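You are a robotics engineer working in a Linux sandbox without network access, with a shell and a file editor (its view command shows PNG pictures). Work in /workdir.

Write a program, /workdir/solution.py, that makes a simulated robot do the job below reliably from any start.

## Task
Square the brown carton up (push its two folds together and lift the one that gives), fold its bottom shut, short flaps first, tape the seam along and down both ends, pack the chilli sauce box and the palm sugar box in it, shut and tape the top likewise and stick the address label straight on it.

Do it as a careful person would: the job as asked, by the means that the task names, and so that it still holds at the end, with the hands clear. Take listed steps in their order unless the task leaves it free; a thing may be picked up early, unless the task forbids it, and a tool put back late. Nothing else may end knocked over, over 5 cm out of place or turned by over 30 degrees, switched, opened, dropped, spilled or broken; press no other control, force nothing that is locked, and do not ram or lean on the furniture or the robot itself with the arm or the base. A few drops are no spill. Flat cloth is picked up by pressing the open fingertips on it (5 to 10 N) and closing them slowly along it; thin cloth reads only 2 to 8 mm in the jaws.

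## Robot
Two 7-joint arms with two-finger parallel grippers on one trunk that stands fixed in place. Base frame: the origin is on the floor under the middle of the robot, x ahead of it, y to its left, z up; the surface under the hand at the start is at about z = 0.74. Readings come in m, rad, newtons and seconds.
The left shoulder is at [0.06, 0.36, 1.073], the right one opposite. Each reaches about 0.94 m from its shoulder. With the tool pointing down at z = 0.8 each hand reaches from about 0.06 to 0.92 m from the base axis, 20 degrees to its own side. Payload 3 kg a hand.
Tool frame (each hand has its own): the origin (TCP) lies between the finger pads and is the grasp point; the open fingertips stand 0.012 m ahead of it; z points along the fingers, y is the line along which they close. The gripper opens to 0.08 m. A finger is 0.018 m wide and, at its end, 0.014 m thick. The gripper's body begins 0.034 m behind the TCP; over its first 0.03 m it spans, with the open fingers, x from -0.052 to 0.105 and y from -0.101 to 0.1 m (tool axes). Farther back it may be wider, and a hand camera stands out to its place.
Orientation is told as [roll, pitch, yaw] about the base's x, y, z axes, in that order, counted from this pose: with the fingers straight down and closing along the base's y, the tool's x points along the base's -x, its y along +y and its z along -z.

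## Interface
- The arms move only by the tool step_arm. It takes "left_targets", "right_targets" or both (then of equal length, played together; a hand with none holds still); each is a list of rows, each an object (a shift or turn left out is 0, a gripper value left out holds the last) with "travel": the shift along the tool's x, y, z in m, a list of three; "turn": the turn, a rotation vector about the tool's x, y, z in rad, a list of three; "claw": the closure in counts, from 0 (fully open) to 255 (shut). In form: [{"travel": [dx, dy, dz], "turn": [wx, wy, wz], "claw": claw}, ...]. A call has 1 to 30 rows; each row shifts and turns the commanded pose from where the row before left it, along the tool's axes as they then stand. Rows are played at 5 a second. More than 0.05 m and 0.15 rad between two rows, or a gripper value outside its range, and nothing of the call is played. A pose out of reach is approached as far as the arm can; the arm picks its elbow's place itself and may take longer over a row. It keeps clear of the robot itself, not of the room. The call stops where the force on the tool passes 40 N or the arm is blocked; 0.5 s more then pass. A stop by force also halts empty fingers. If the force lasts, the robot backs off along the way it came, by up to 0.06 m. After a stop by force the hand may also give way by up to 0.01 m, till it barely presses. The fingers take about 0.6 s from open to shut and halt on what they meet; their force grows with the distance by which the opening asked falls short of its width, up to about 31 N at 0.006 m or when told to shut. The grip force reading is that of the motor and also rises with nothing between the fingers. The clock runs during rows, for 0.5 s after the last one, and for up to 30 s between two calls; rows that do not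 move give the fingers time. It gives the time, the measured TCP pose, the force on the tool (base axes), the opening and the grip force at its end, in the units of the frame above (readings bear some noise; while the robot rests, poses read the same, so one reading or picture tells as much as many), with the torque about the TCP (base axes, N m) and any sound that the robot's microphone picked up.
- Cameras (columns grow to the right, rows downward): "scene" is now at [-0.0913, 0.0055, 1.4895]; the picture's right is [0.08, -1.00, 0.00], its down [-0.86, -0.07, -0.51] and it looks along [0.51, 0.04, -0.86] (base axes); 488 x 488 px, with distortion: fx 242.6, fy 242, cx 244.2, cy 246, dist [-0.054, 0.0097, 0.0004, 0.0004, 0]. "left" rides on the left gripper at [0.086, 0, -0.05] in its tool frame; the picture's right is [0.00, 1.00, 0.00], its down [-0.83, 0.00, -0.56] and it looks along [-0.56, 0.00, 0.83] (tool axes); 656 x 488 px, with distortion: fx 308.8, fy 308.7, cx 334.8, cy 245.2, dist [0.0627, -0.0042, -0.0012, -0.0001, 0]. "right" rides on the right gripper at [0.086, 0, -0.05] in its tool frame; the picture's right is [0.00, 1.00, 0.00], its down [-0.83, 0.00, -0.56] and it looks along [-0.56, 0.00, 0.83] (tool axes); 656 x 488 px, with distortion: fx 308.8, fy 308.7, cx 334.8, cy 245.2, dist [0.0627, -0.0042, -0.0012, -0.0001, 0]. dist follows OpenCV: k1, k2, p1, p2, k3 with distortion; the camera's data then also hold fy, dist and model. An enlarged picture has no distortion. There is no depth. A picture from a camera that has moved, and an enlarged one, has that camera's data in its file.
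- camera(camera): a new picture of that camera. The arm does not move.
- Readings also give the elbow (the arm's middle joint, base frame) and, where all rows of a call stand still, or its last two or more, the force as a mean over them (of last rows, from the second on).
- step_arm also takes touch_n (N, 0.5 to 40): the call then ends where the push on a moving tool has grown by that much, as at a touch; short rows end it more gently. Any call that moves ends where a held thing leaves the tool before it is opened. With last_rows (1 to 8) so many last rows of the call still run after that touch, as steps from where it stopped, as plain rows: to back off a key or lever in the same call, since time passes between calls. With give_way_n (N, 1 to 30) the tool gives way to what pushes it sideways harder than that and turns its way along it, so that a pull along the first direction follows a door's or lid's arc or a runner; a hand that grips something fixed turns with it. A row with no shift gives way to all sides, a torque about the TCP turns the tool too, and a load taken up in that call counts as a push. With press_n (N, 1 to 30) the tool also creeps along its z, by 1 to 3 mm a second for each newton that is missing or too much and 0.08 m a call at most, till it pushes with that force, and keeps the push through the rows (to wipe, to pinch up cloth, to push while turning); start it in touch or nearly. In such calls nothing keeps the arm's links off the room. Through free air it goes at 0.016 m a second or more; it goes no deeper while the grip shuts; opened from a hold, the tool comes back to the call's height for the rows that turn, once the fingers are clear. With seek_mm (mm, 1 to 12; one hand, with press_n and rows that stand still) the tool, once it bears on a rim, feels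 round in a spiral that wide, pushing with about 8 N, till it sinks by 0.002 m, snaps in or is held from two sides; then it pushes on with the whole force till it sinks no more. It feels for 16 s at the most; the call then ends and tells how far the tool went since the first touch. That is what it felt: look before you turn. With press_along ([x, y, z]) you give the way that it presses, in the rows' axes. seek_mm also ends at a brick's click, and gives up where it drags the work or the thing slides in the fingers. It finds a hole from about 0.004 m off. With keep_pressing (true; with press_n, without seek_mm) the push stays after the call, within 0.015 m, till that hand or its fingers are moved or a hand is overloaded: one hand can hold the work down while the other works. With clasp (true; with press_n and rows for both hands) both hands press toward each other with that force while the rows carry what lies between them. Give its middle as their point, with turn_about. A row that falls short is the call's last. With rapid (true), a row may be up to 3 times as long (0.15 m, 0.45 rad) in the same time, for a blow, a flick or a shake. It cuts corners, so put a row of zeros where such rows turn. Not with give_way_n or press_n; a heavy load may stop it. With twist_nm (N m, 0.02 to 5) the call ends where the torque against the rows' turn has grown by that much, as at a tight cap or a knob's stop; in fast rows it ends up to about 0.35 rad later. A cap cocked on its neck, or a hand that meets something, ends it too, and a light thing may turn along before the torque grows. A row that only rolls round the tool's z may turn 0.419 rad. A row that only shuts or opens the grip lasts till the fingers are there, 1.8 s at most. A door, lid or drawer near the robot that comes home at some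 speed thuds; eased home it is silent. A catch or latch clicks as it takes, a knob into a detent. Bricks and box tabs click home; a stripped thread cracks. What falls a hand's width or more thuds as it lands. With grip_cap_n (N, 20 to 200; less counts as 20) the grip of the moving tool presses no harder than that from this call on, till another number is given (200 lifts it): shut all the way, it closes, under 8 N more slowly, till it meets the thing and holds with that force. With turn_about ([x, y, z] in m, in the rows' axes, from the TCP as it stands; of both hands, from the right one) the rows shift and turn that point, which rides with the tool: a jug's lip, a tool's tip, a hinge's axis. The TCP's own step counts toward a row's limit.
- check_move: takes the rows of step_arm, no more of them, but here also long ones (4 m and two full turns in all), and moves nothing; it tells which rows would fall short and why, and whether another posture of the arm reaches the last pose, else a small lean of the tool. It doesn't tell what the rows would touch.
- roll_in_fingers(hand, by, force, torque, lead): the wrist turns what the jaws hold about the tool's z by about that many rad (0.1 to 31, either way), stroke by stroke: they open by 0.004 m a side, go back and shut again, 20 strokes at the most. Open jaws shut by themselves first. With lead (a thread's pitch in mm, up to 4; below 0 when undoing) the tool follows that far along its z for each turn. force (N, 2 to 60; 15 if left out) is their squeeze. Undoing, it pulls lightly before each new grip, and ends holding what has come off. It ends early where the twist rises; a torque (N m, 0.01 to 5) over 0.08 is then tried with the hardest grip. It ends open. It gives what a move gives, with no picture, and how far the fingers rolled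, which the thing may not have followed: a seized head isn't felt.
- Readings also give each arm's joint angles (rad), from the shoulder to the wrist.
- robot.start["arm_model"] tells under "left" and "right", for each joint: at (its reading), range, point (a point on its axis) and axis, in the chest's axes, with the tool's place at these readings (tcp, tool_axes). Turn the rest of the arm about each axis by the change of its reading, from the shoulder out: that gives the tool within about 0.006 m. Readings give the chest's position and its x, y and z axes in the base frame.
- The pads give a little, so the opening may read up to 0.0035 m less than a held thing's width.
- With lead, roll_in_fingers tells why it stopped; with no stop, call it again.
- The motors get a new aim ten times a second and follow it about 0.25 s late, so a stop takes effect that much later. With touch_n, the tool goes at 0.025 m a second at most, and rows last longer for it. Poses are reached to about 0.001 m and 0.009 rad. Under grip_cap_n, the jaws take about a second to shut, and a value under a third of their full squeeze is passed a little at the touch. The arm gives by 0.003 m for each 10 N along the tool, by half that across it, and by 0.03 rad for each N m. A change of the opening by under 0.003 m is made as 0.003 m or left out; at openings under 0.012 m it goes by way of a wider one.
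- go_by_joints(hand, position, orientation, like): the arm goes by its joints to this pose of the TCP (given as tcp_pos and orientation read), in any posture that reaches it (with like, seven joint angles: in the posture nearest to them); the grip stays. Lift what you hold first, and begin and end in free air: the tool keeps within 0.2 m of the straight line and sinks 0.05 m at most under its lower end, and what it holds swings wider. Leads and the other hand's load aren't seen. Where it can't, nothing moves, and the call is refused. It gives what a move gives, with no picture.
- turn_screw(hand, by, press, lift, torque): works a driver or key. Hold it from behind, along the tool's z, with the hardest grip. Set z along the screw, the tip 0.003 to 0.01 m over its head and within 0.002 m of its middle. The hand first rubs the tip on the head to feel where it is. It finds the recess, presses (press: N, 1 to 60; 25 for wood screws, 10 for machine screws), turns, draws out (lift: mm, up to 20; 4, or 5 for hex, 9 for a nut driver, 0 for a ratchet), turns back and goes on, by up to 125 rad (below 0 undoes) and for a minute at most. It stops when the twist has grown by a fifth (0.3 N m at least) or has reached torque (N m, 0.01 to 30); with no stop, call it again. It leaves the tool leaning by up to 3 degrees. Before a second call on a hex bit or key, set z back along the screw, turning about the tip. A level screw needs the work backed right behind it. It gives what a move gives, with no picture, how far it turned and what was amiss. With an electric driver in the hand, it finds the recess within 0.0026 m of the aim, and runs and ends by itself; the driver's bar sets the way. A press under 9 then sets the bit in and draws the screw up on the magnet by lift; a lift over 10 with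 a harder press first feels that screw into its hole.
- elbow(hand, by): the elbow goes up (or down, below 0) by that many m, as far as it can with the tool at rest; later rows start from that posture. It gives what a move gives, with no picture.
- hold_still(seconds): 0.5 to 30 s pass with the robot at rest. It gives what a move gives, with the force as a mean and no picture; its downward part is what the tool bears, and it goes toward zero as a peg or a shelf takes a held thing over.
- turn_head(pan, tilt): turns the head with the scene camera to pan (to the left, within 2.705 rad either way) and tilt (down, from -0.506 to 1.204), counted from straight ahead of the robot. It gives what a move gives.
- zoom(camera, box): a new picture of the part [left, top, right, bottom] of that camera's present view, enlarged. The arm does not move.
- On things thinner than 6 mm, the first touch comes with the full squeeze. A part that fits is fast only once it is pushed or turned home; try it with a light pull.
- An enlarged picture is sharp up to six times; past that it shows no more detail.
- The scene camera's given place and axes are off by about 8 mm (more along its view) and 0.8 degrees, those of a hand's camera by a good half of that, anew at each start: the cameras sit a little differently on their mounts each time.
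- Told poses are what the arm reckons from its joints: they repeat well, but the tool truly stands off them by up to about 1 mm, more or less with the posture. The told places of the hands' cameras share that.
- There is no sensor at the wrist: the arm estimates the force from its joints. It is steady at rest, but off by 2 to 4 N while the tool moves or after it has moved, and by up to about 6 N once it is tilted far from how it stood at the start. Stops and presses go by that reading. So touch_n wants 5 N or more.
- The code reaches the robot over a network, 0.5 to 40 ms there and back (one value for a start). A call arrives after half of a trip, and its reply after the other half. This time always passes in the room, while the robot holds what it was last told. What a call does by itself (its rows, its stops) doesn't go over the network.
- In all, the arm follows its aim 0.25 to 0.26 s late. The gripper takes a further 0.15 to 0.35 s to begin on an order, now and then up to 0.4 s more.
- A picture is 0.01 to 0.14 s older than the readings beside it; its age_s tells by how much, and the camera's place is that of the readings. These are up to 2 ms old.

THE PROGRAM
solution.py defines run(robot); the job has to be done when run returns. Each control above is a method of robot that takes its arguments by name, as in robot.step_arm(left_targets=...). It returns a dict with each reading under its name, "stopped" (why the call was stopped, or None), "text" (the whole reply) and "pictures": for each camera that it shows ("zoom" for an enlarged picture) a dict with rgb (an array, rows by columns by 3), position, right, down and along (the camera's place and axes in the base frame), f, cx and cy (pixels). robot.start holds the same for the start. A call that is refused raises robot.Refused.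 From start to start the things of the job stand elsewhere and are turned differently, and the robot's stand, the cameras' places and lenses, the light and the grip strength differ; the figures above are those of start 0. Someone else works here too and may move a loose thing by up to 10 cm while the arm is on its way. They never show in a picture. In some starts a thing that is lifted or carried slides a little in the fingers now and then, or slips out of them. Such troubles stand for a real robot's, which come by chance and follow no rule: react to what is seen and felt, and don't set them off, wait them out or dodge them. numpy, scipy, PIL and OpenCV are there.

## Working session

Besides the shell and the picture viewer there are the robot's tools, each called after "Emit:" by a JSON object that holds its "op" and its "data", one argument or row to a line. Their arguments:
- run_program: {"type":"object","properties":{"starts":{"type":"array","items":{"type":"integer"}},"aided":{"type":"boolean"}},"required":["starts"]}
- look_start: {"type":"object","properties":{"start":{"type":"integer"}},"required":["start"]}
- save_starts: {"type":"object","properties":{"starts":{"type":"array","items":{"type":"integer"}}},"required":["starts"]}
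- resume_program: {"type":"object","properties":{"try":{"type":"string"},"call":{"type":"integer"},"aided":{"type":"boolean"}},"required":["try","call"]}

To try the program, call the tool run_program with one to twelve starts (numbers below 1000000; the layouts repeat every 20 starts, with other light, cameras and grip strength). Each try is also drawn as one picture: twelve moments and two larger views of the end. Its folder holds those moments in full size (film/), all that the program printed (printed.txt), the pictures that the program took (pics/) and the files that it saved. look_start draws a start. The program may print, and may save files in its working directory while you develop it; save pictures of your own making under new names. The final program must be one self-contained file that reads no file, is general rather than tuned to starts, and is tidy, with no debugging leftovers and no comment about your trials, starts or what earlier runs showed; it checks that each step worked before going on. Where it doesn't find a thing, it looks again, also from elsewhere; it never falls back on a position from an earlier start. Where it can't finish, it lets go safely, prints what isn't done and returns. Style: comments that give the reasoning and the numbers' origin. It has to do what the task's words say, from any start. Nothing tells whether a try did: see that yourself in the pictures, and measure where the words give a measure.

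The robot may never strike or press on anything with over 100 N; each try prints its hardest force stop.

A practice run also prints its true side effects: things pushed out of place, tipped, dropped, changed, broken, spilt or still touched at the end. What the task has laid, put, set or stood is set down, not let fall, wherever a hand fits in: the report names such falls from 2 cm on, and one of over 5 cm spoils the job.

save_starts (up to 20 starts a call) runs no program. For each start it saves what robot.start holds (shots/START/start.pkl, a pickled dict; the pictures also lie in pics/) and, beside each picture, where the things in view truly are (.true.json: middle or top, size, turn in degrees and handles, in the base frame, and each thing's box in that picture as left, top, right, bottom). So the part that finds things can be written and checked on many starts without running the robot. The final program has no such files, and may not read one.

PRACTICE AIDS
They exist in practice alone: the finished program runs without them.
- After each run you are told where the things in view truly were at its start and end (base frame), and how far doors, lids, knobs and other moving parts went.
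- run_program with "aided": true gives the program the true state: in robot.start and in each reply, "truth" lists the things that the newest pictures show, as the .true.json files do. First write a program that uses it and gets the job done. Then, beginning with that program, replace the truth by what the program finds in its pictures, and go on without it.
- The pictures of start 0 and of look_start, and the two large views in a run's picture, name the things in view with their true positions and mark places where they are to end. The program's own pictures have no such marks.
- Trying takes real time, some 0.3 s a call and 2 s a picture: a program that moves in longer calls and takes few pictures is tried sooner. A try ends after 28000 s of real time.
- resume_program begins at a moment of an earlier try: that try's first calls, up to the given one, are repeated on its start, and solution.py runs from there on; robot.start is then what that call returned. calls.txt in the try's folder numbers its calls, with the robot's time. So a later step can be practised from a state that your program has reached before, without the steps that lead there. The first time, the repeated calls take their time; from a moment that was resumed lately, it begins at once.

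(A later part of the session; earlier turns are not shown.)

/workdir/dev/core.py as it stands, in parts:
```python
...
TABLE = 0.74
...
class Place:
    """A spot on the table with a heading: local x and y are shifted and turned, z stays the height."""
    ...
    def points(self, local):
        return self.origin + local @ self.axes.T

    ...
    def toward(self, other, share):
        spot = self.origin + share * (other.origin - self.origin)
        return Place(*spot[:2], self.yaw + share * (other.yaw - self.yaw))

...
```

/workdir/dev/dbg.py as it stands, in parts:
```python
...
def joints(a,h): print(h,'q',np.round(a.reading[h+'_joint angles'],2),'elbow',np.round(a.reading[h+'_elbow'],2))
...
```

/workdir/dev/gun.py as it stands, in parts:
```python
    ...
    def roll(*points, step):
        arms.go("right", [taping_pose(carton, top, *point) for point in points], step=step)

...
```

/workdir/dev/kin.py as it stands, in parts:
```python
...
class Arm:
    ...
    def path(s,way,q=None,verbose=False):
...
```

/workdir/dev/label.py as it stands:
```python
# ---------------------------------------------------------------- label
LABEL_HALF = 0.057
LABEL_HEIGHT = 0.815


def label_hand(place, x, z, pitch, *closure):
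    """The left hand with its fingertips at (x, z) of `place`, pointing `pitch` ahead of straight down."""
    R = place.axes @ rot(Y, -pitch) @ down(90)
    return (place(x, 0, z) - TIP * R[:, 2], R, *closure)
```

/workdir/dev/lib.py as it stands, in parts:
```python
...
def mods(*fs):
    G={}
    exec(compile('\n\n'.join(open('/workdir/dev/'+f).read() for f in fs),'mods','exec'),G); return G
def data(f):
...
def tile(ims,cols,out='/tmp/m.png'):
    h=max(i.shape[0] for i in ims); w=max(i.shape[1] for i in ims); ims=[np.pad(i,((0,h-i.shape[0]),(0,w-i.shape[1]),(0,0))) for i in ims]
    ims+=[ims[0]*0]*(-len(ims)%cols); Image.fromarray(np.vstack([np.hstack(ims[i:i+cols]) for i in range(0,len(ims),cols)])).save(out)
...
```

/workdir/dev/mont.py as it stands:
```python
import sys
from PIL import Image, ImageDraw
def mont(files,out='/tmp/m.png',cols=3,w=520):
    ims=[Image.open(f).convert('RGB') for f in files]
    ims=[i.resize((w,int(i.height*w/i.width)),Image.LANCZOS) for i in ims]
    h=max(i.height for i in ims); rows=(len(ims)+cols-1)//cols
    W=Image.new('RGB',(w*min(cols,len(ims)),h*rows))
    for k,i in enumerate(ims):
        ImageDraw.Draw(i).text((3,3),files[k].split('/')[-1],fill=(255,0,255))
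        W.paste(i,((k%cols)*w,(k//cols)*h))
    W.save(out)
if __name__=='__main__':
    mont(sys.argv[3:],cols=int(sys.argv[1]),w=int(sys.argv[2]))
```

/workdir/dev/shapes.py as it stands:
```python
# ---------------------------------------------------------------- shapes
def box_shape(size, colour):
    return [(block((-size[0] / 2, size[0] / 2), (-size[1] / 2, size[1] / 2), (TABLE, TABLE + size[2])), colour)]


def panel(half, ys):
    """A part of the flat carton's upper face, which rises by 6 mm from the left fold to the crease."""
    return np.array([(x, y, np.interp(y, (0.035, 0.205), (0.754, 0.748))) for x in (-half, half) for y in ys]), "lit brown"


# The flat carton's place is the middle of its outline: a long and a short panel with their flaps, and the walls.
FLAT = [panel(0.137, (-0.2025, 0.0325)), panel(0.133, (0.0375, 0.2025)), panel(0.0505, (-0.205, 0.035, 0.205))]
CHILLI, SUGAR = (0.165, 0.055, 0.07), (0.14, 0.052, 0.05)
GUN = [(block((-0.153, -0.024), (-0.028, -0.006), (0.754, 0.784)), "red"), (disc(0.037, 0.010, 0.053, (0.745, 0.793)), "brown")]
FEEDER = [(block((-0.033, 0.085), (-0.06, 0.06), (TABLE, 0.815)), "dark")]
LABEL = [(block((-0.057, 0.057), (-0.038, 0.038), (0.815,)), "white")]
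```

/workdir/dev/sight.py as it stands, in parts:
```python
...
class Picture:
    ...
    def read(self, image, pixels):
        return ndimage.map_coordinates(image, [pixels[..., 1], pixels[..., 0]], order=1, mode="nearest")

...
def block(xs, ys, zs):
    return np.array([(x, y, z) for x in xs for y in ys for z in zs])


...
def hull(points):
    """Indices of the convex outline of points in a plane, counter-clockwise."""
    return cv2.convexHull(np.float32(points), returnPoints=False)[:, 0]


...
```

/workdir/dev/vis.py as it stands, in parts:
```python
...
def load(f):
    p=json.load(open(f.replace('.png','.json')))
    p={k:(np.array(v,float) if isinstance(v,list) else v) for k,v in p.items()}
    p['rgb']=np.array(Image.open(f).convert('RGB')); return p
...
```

View /tmp/m.png

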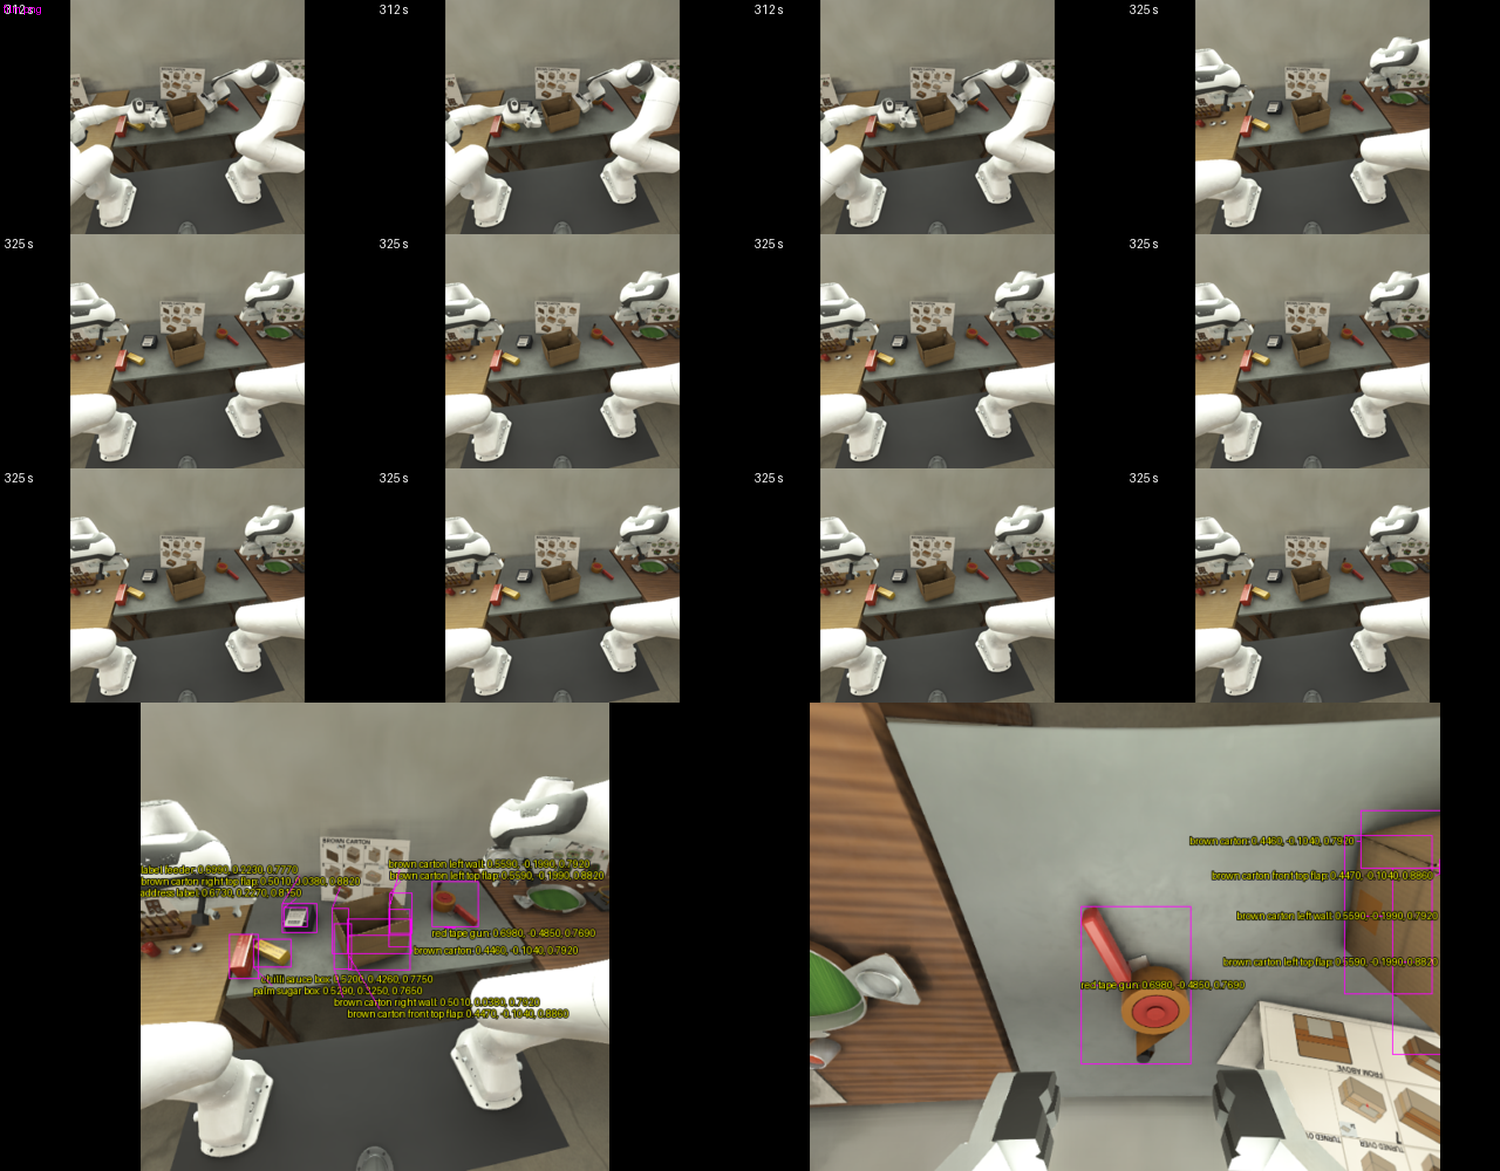

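```bash
cd /workdir/dev; cat > plan.py <<'E'
# ---------------------------------------------------------------- room on the table
def patch(xs, ys):
    return block(xs, ys, (TABLE,))[[0, 2, 3, 1]]


def footprint(shape, place):
    """The shape's parts seen from above, as convex polygons."""
    return [place.points(corners[hull(corners[:, :2])]) for corners, _ in shape]


def gap(these, those):
    """The least room between two lists of convex polygons (below 0: they overlap)."""
    def apart(a, b):
        sides = np.roll(a, -1, 0) - a
        outward = np.column_stack([sides[:, 1], -sides[:, 0]]) / np.linalg.norm(sides, axis=1)[:, None]
        return ((b @ outward.T).min(0) - (a * outward).sum(1)).max()

    return min(max(apart(a[:, :2], b[:, :2]), apart(b[:, :2], a[:, :2])) for a in these for b in those)


# What the carton and the hands sweep round the work place, lower than the other things' tops.
WORK_ROOM = [patch((-0.15, 0.15), (-0.295, 0.25)), patch((-0.105, 0.105), (-0.345, 0.31))]
# What the left hand and its camera sweep before the label, in the label's place.
LABEL_ROOM = [patch((-0.2, 0), (-0.115, 0.05))]


def choose_work_place(front, label, gun):
    """Near the table's front edge, and as near as may be to where both arms have most range in their joints."""
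    fixed = footprint(FEEDER, label) + footprint(GUN, gun)

    def cost(x, y, yaw):
        place = Place(x, y, yaw)
        room = min(gap([place.points(p) for p in WORK_ROOM], fixed),
                   gap([place.points(patch((-0.09, 0.09), (-0.125, 0.125)))], [label.points(p) for p in LABEL_ROOM]))
        return abs(x - 0.5) + abs(y + 0.08) + 0.004 * abs(yaw - 15) + 20 * max(0.015 - room, 0)

    # The carton's near corner lies 0.12 before its middle.
    return Place(*min(((front + x, y, yaw) for x in (0.135, 0.15) for y in np.arange(-0.36, 0.02, 0.01) for yaw in (5, 10, 15, 20)),
                      key=lambda spot: cost(*spot)))


def choose_parking(shape, box, taken, others, front, left):
    """The nearest spot that is clear of `taken` and leaves room for the fingers beside the `others`."""
    def cost(x, y, yaw):
        place = Place(x, y, yaw)
        foot = footprint(shape, place)
        fingers = [place.points(patch((-0.02, 0.02), (-0.06, 0.06)))]
        room = min(gap(foot, taken + others), gap(fingers, others) + 0.01, foot[0][:, 0].min() - front, left - foot[0][:, 1].max())
        return np.linalg.norm(place.origin - box.origin) + 0.001 * abs(yaw + 45) + 20 * max(0.02 - room, 0)

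    return Place(*min(((front + x, left - y, yaw) for x in np.arange(0.04, 0.35, 0.015) for y in np.arange(0.04, 0.25, 0.015)
                       for yaw in (-90, -60, -30, 0, 15)), key=lambda spot: cost(*spot)))
E
cat > /tmp/t4.py <<'E'
import sys; sys.path.insert(0,'/workdir/dev')
from lib import *
G=mods('core.py','sight.py','shapes.py','plan.py'); globals().update(G)
L=pickle.load(open('/workdir/dev/layouts.pkl','rb')); ims=[]
def px(P): return np.int32(np.c_[(0.55-P[:,1])*330,(1.0-P[:,0])*330])
for n,d in L.items():
    im=np.full((250,450,3),255,np.uint8); front,left=d['edge']; t0=time.time()
    def dr(ps,c,fill=False):
        for p in ps: (cv2.fillPoly(im,[px(p)],c) if fill else cv2.polylines(im,[px(p)],True,c,1,cv2.LINE_AA))
    label,gun=Place(*d['label']),Place(*d['gun']); F=Place(*d['flat']); F=Place(*F(0,-0.085,0)[:2],F.yaw)
    W=choose_work_place(front,label,gun); T=Place(*W(0,-0.085,0)[:2],W.yaw)
    room=[W.points(p) for p in WORK_ROOM]; fixed=footprint(FEEDER,label)+footprint(GUN,gun)
    way=[F.toward(T,s).points(patch((-.137,.137),(-.205,.205))) for s in np.linspace(0,1,6)]
    dr([patch((front,front+.65),(left-1.2,left))],(225,225,225),1); dr(way[:1],(190,150,90),1); dr(room,(0,0,255)); dr(way[-1:],(120,70,0)); dr(fixed,(0,0,0),1)
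    B={'chilli':[box_shape(CHILLI,'red'),Place(*d['chilli']),(255,0,0)],'sugar':[box_shape(SUGAR,'yellow'),Place(*d['sugar']),(200,170,0)]}
    for b in B.values(): dr(footprint(*b[:2]),b[2])
    s=''
    for k in('sugar','chilli'):
        b=B[k]; o=B['sugar' if k=='chilli' else 'chilli']
        if gap(footprint(*b[:2]),room+way)<0.01:
            b[1]=choose_parking(b[0],b[1],room+way,fixed+footprint(*o[:2]),front,left); s+=' %s %s %.3f %.3f'%(k,b[1],gap(footprint(*b[:2]),room+way),gap(footprint(*b[:2]),fixed+footprint(*o[:2])))
        dr(footprint(*b[:2]),b[2],1)
    if d['leaflet']: dr([Place(*d['leaflet']).points(patch((-.096,.096),(-.21,.21)))],(0,150,0))
    print(n,W,'room %.3f way %.3f (%.3f)'%(gap(room,fixed),gap(way,fixed),gap(way[:1],fixed)),s,'%.1fs'%(time.time()-t0)); cv2.putText(im,str(n),(5,20),0,.7,0); ims.append(im)
tile(ims,4)
E
rm -f /tmp/m.png; python3 /tmp/t4.py
```

```text
0 (0.4500, -0.0800, 15.0 deg) room 0.042 way 0.077 (0.085)  chilli (0.6250, 0.3800, -30.0 deg) 0.165 0.025 1.3s
1 (0.5150, -0.0800, 15.0 deg) room 0.026 way 0.069 (0.069)  chilli (0.6900, 0.3650, -30.0 deg) 0.152 0.020 1.3s
2 (0.5950, -0.1100, 15.0 deg) room 0.023 way 0.055 (0.069)  sugar (0.5150, 0.2900, -90.0 deg) 0.023 0.048 chilli (0.6650, 0.2450, -30.0 deg) 0.021 0.039 2.5s
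3 (0.5550, -0.1700, 15.0 deg) room 0.023 way 0.064 (0.070)  chilli (0.7150, 0.2500, -30.0 deg) 0.123 0.020 1.6s
4 (0.5450, -0.1600, 10.0 deg) room 0.010 way 0.063 (0.067)  sugar (0.5100, 0.2350, -30.0 deg) 0.020 0.118 chilli (0.6450, 0.2500, -30.0 deg) 0.073 0.020 2.7s
5 (0.5450, -0.1100, 10.0 deg) room 0.010 way 0.046 (0.046)  sugar (0.6000, 0.2700, -30.0 deg) 0.026 0.037 chilli (0.6900, 0.3300, -30.0 deg) 0.121 0.043 2.5s
6 (0.6050, -0.0900, 20.0 deg) room 0.015 way 0.020 (0.029)  sugar (0.6000, 0.2900, -30.0 deg) 0.021 0.089 chilli (0.7500, 0.3050, -30.0 deg) 0.107 0.020 2.9s
7 (0.5000, -0.0400, 15.0 deg) room 0.017 way 0.034 (0.034)  sugar (0.5400, 0.3300, -30.0 deg) 0.021 0.035 chilli (0.6600, 0.4050, -30.0 deg) 0.144 0.022 2.5s
8 (0.4850, -0.0500, 15.0 deg) room 0.016 way 0.022 (0.022)  sugar (0.5250, 0.3300, -30.0 deg) 0.030 0.036 chilli (0.6450, 0.3750, -30.0 deg) 0.127 0.019 2.5s
9 (0.4950, -0.1600, 10.0 deg) room 0.010 way 0.063 (0.067)  chilli (0.6100, 0.2200, 0.0 deg) 0.029 0.025 1.7s
10 (0.5250, -0.2700, 15.0 deg) room 0.026 way 0.064 (0.070)  chilli (0.4750, 0.1500, -90.0 deg) 0.022 0.043 1.3s
11 (0.5450, -0.2900, 20.0 deg) room 0.014 way 0.069 (0.076)  chilli (0.5700, 0.0750, -30.0 deg) 0.021 0.017 1.4s
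12 (0.4500, -0.1600, 15.0 deg) room 0.019 way 0.010 (0.010)  sugar (0.5350, 0.1850, -30.0 deg) 0.022 0.042 chilli (0.6250, 0.2450, -30.0 deg) 0.117 0.043 2.5s
13 (0.4950, -0.1700, 15.0 deg) room 0.044 way 0.073 (0.129)  sugar (0.5200, 0.2150, -30.0 deg) 0.026 0.020 chilli (0.6550, 0.2600, 0.0 deg) 0.076 0.015 2.9s
14 (0.5000, -0.2000, 15.0 deg) room 0.052 way 0.051 (0.066)  chilli (0.6150, 0.1950, -60.0 deg) 0.060 0.021 1.3s
15 (0.5250, -0.1700, 20.0 deg) room 0.014 way 0.020 (0.020)  chilli (0.6550, 0.1050, -60.0 deg) 0.031 0.038 1.3s
16 (0.4950, -0.1400, 15.0 deg) room 0.022 way 0.042 (0.088)  sugar (0.5650, 0.2150, -30.0 deg) 0.023 0.071 chilli (0.7000, 0.2300, -30.0 deg) 0.111 0.027 2.5s
17 (0.5000, -0.2700, 15.0 deg) room -0.011 way 0.036 (0.036)  chilli (0.4650, 0.1100, 0.0 deg) 0.026 0.032 1.5s
18 (0.4450, -0.2100, 5.0 deg) room -0.003 way 0.013 (0.038)  chilli (0.4400, 0.1600, 0.0 deg) 0.025 0.025 1.6s
19 (0.4550, -0.2400, 20.0 deg) room -0.019 way -0.000 (-0.000)  chilli (0.6000, 0.1750, -30.0 deg) 0.125 0.024 1.4s
```

View /tmp/m.png

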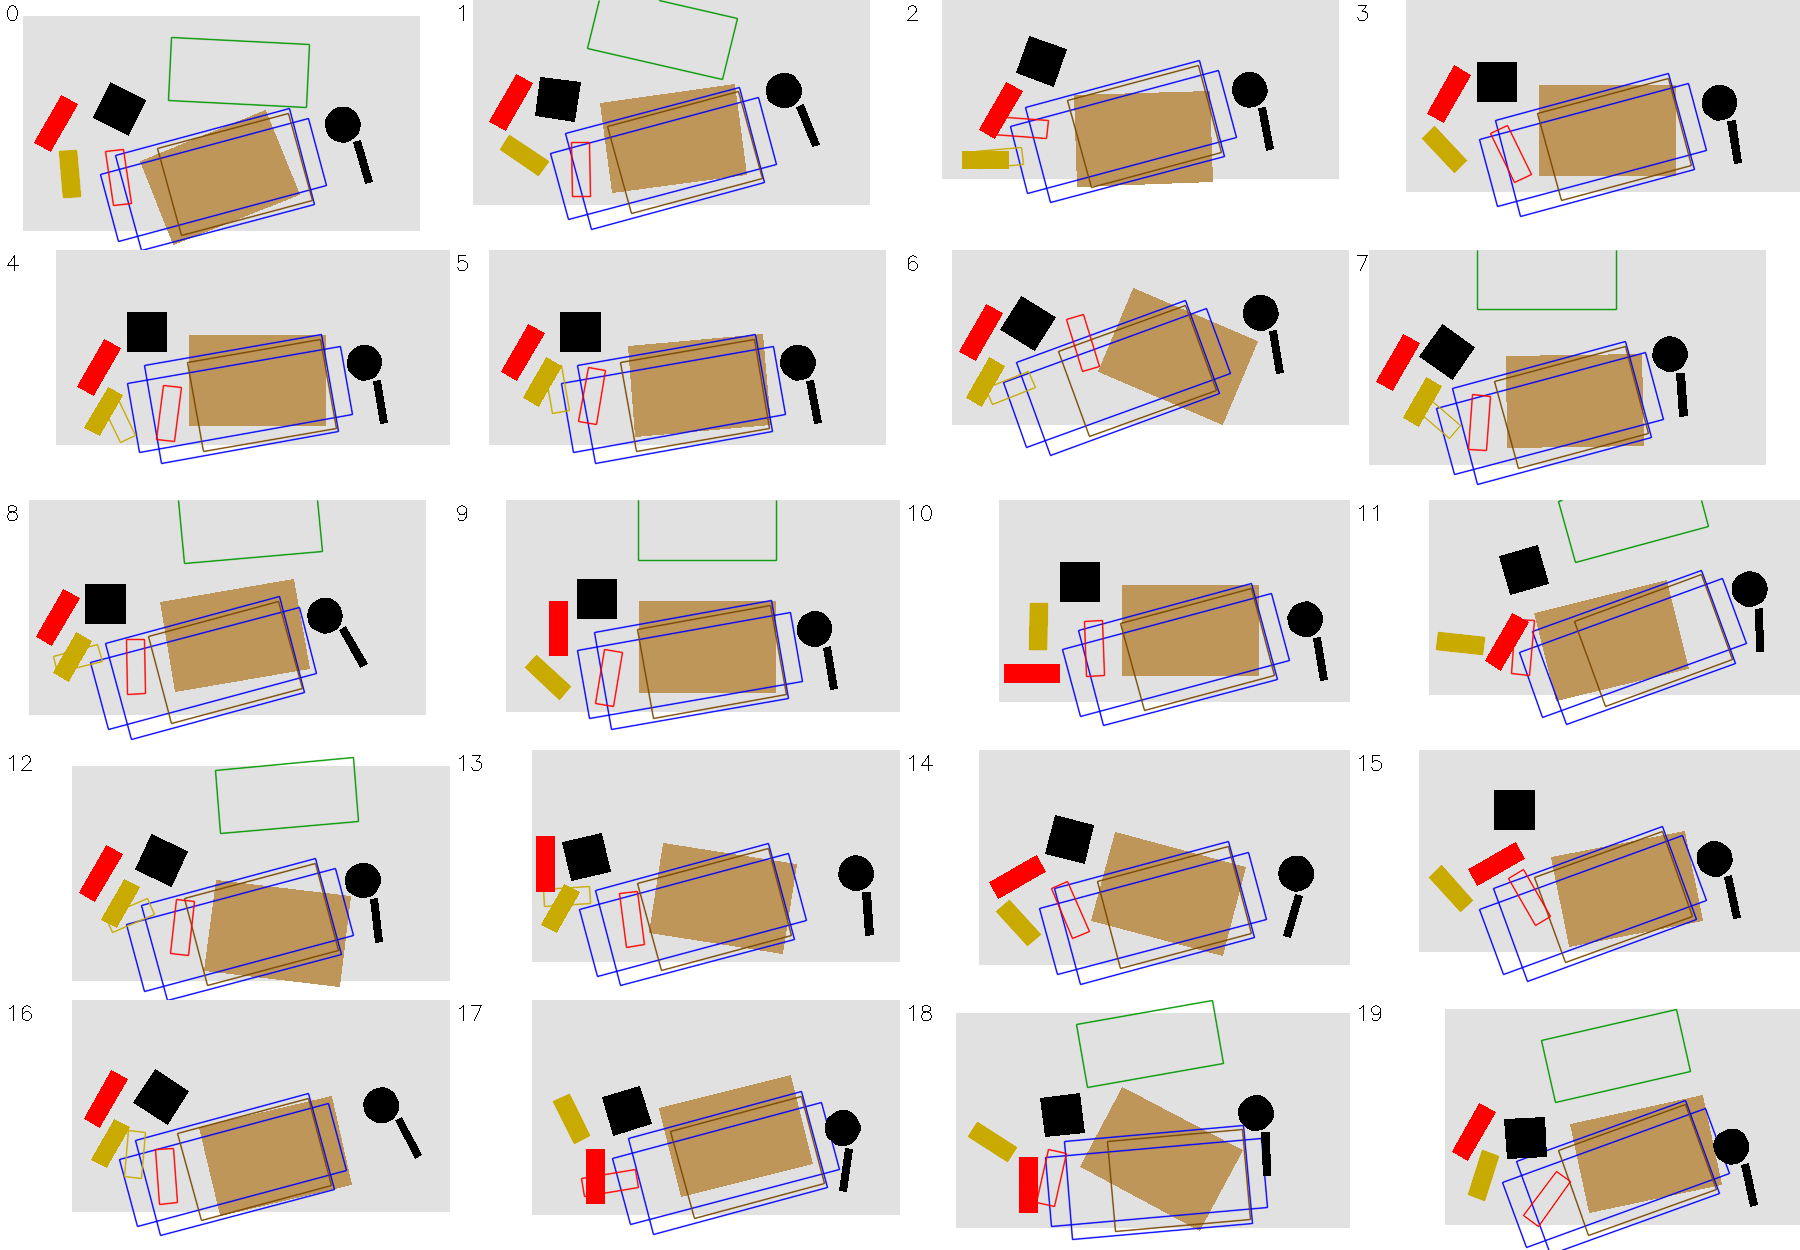

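```bash
cd /workdir; ls runs/071_start21/pics/*.png | xargs -n1 basename | tr '\n' ' '; rm -f /tmp/m.png; python3 dev/mont.py 3 620 $(ls runs/071_start21/pics/*_right.png | head -6)
```

```text
286_zoom.png 292_scene.png 293_scene.png 294_zoom.png 298_zoom.png 300_zoom.png 303_zoom.png 307_zoom.png 310_zoom.png 312_zoom.png 316_zoom.png 317_zoom.png 321_zoom.png 322_right.png 326_zoom.png 327_right.png 352_zoom.png 354_right.png 
```

View /tmp/m.png

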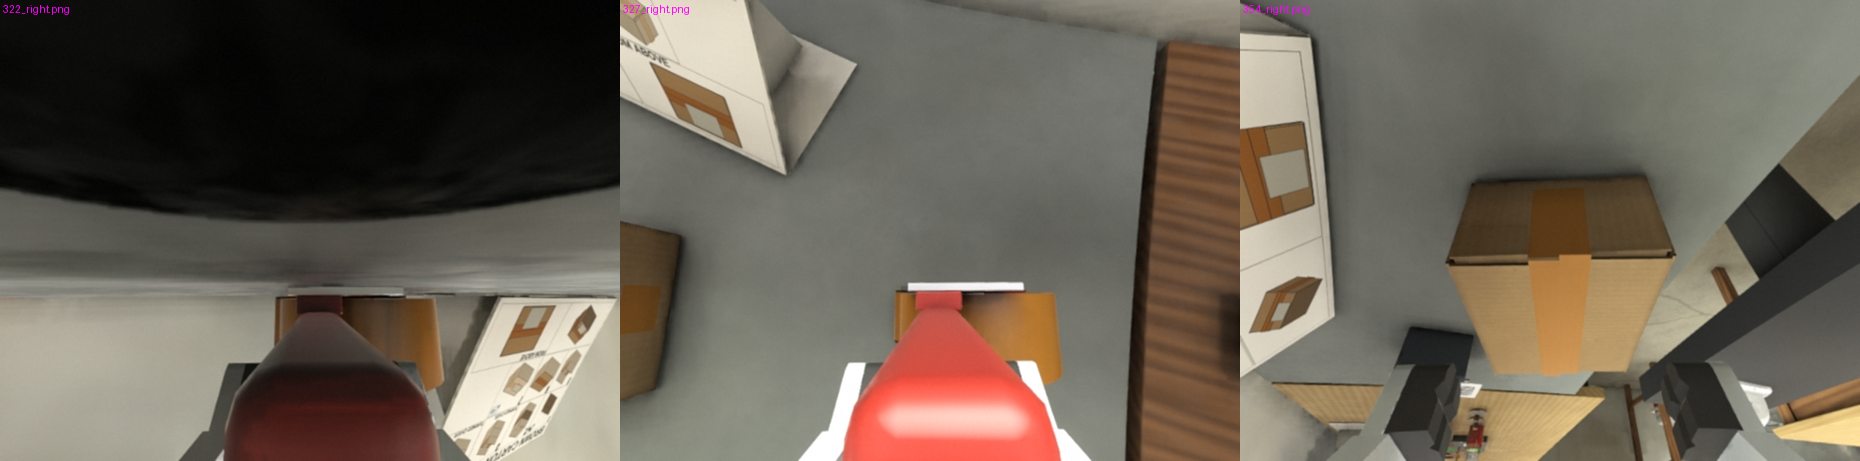

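```bash
cd /workdir/dev; mkdir -p old; cp core.py carton.py flaps.py gun.py boxes.py label.py sight.py shapes.py old/
python3 - <<'E'
import re
for f in ('carton.py','flaps.py','gun.py','boxes.py'):
    s=open(f).read()
    s=re.sub(r"; (show|pk|joints|gk)\(arms.*", "", s)
    s=re.sub(r"\n +(show|joints)\(arms.*", "", s)
    s=re.sub(r"\n +if shape\[0\] in .*", "", s)
    open(f,'w').write(s)
E
grep -n "show\|pk(\|joints\|gk(" carton.py flaps.py gun.py boxes.py
grep -n "squeezed\|clasp\|turned\|down\|held\|on top\|rip\|-0.06\|^end\|out \|shorts\|near\|far" ../runs/0{40,65,71}_start21/printed.txt | cut -c1-230 | head -50
```

```text
../runs/040_start21/printed.txt:1:gripped l:[0.486 0.154 0.8  ] F[-0.8 -0.3  1.2] w0.055
../runs/040_start21/printed.txt:3:squeezed l:[0.55  0.084 0.754] F[-3.2 16.4  3.4] w0.06 r:[ 0.609 -0.338  0.755] F[  3.4 -13.8   1.6] w0.06
../runs/040_start21/printed.txt:10: lewa=65 [0.572, -0.06, 0.801] -82.0 30
../runs/040_start21/printed.txt:25:clasp l:[0.496 0.05  0.875] F[-2.2  9.2  1.3] w0.0451 r:[ 0.565 -0.213  0.875] F[  3.  -13.2  -1.1] w0.0451
../runs/040_start21/printed.txt:26:turned l:[0.54  0.062 0.89 ] F[-3.5  9.7  0. ] w0.0451 r:[ 0.609 -0.201  0.891] F[  4.3 -13.2  -0.6] w0.0451
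../runs/040_start21/printed.txt:28:down l:[0.54  0.062 0.876] F[-2.9  9.2  5. ] w0.0451 r:[ 0.61  -0.201  0.878] F[  4.  -13.1   3.7] w0.0449
../runs/065_start21/printed.txt:1:SPY 1 step_arm None ['stops so far: 1, the hardest at 40 N'] [('withdraw', 301), ('go', 173), ('move', 140)]
../runs/065_start21/printed.txt:3:right q [-0.19 -0.42 -0.15  2.47 -0.06  1.08 -0.3 ] elbow [ 0.   -0.36  1.4 ]
../runs/065_start21/printed.txt:19:TypeError: 'NoneType' object is not subscriptable
../runs/071_start21/printed.txt:1:SPY 1 step_arm None ['stops so far: 1, the hardest at 40 N'] [('withdraw', 305), ('go', 173), ('move', 140)]
../runs/071_start21/printed.txt:7:shorts l:[0.518 0.023 0.856] F[ 0.4 -0.1  0.1] w0.0 r:[ 0.57  -0.072  0.854] F[ 0.2 -4.6  7.1] w0.0799
../runs/071_start21/printed.txt:11:near 42 l:[ 0.451 -0.02   0.905] F[-3.  -2.3  2.1] w0.0 r:[ 0.57  -0.071  0.854] F[-0.1 -1.5  5.7] w0.0799
../runs/071_start21/printed.txt:14:near 90 l:[ 0.472 -0.017  0.863] F[ 0.8 -3.7  7.7] w0.0 r:[ 0.651 -0.134  0.963] F[ 0.3 -0.7 -0.3] w0.06
../runs/071_start21/printed.txt:16:far 0 l:[ 0.472 -0.017  0.862] F[ 2.  -2.2  7.1] w0.0 r:[ 0.612 -0.141  0.929] F[ 1.3 -0.8 -0.7] w0.0605
../runs/071_start21/printed.txt:18:far 90 l:[ 0.472 -0.016  0.861] F[ 2.4 -1.6  2.9] w0.0 r:[ 0.554 -0.156  0.861] F[-1.7 -1.8  8.8] w0.0595
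../runs/071_start21/printed.txt:20:held l:[0.508 0.016 0.861] F[1.5 1.  8. ] w0.06 r:[ 0.561 -0.184  0.938] F[ 0.2 -0.7  1.3] w0.06
../runs/071_start21/printed.txt:24:gripped slant 43.0 handle in tool [ 0.0008 -0.0004  0.0079] F [ 1.2 -1.2  1.2] w 0.0221
../runs/071_start21/printed.txt:28:rip at -0.1345 r:[ 0.615 -0.436  0.89 ] F[-0.1 -8.8 -5.4] w0.0221 heard: rip
../runs/071_start21/printed.txt:29:on top r:[ 0.565 -0.212  1.099] F[ 1.1 -2.3  6.6] w0.0221
../runs/071_start21/printed.txt:30:-0.06 r:[ 0.552 -0.155  1.099] F[ 0.3 -3.1  9.9] w0.0221 heard: rip
../runs/071_start21/printed.txt:31:end r:[0.513 0.013 1.099] F[-0.7 -1.7  8.8] w0.0221 heard: rip, rip, rip
```

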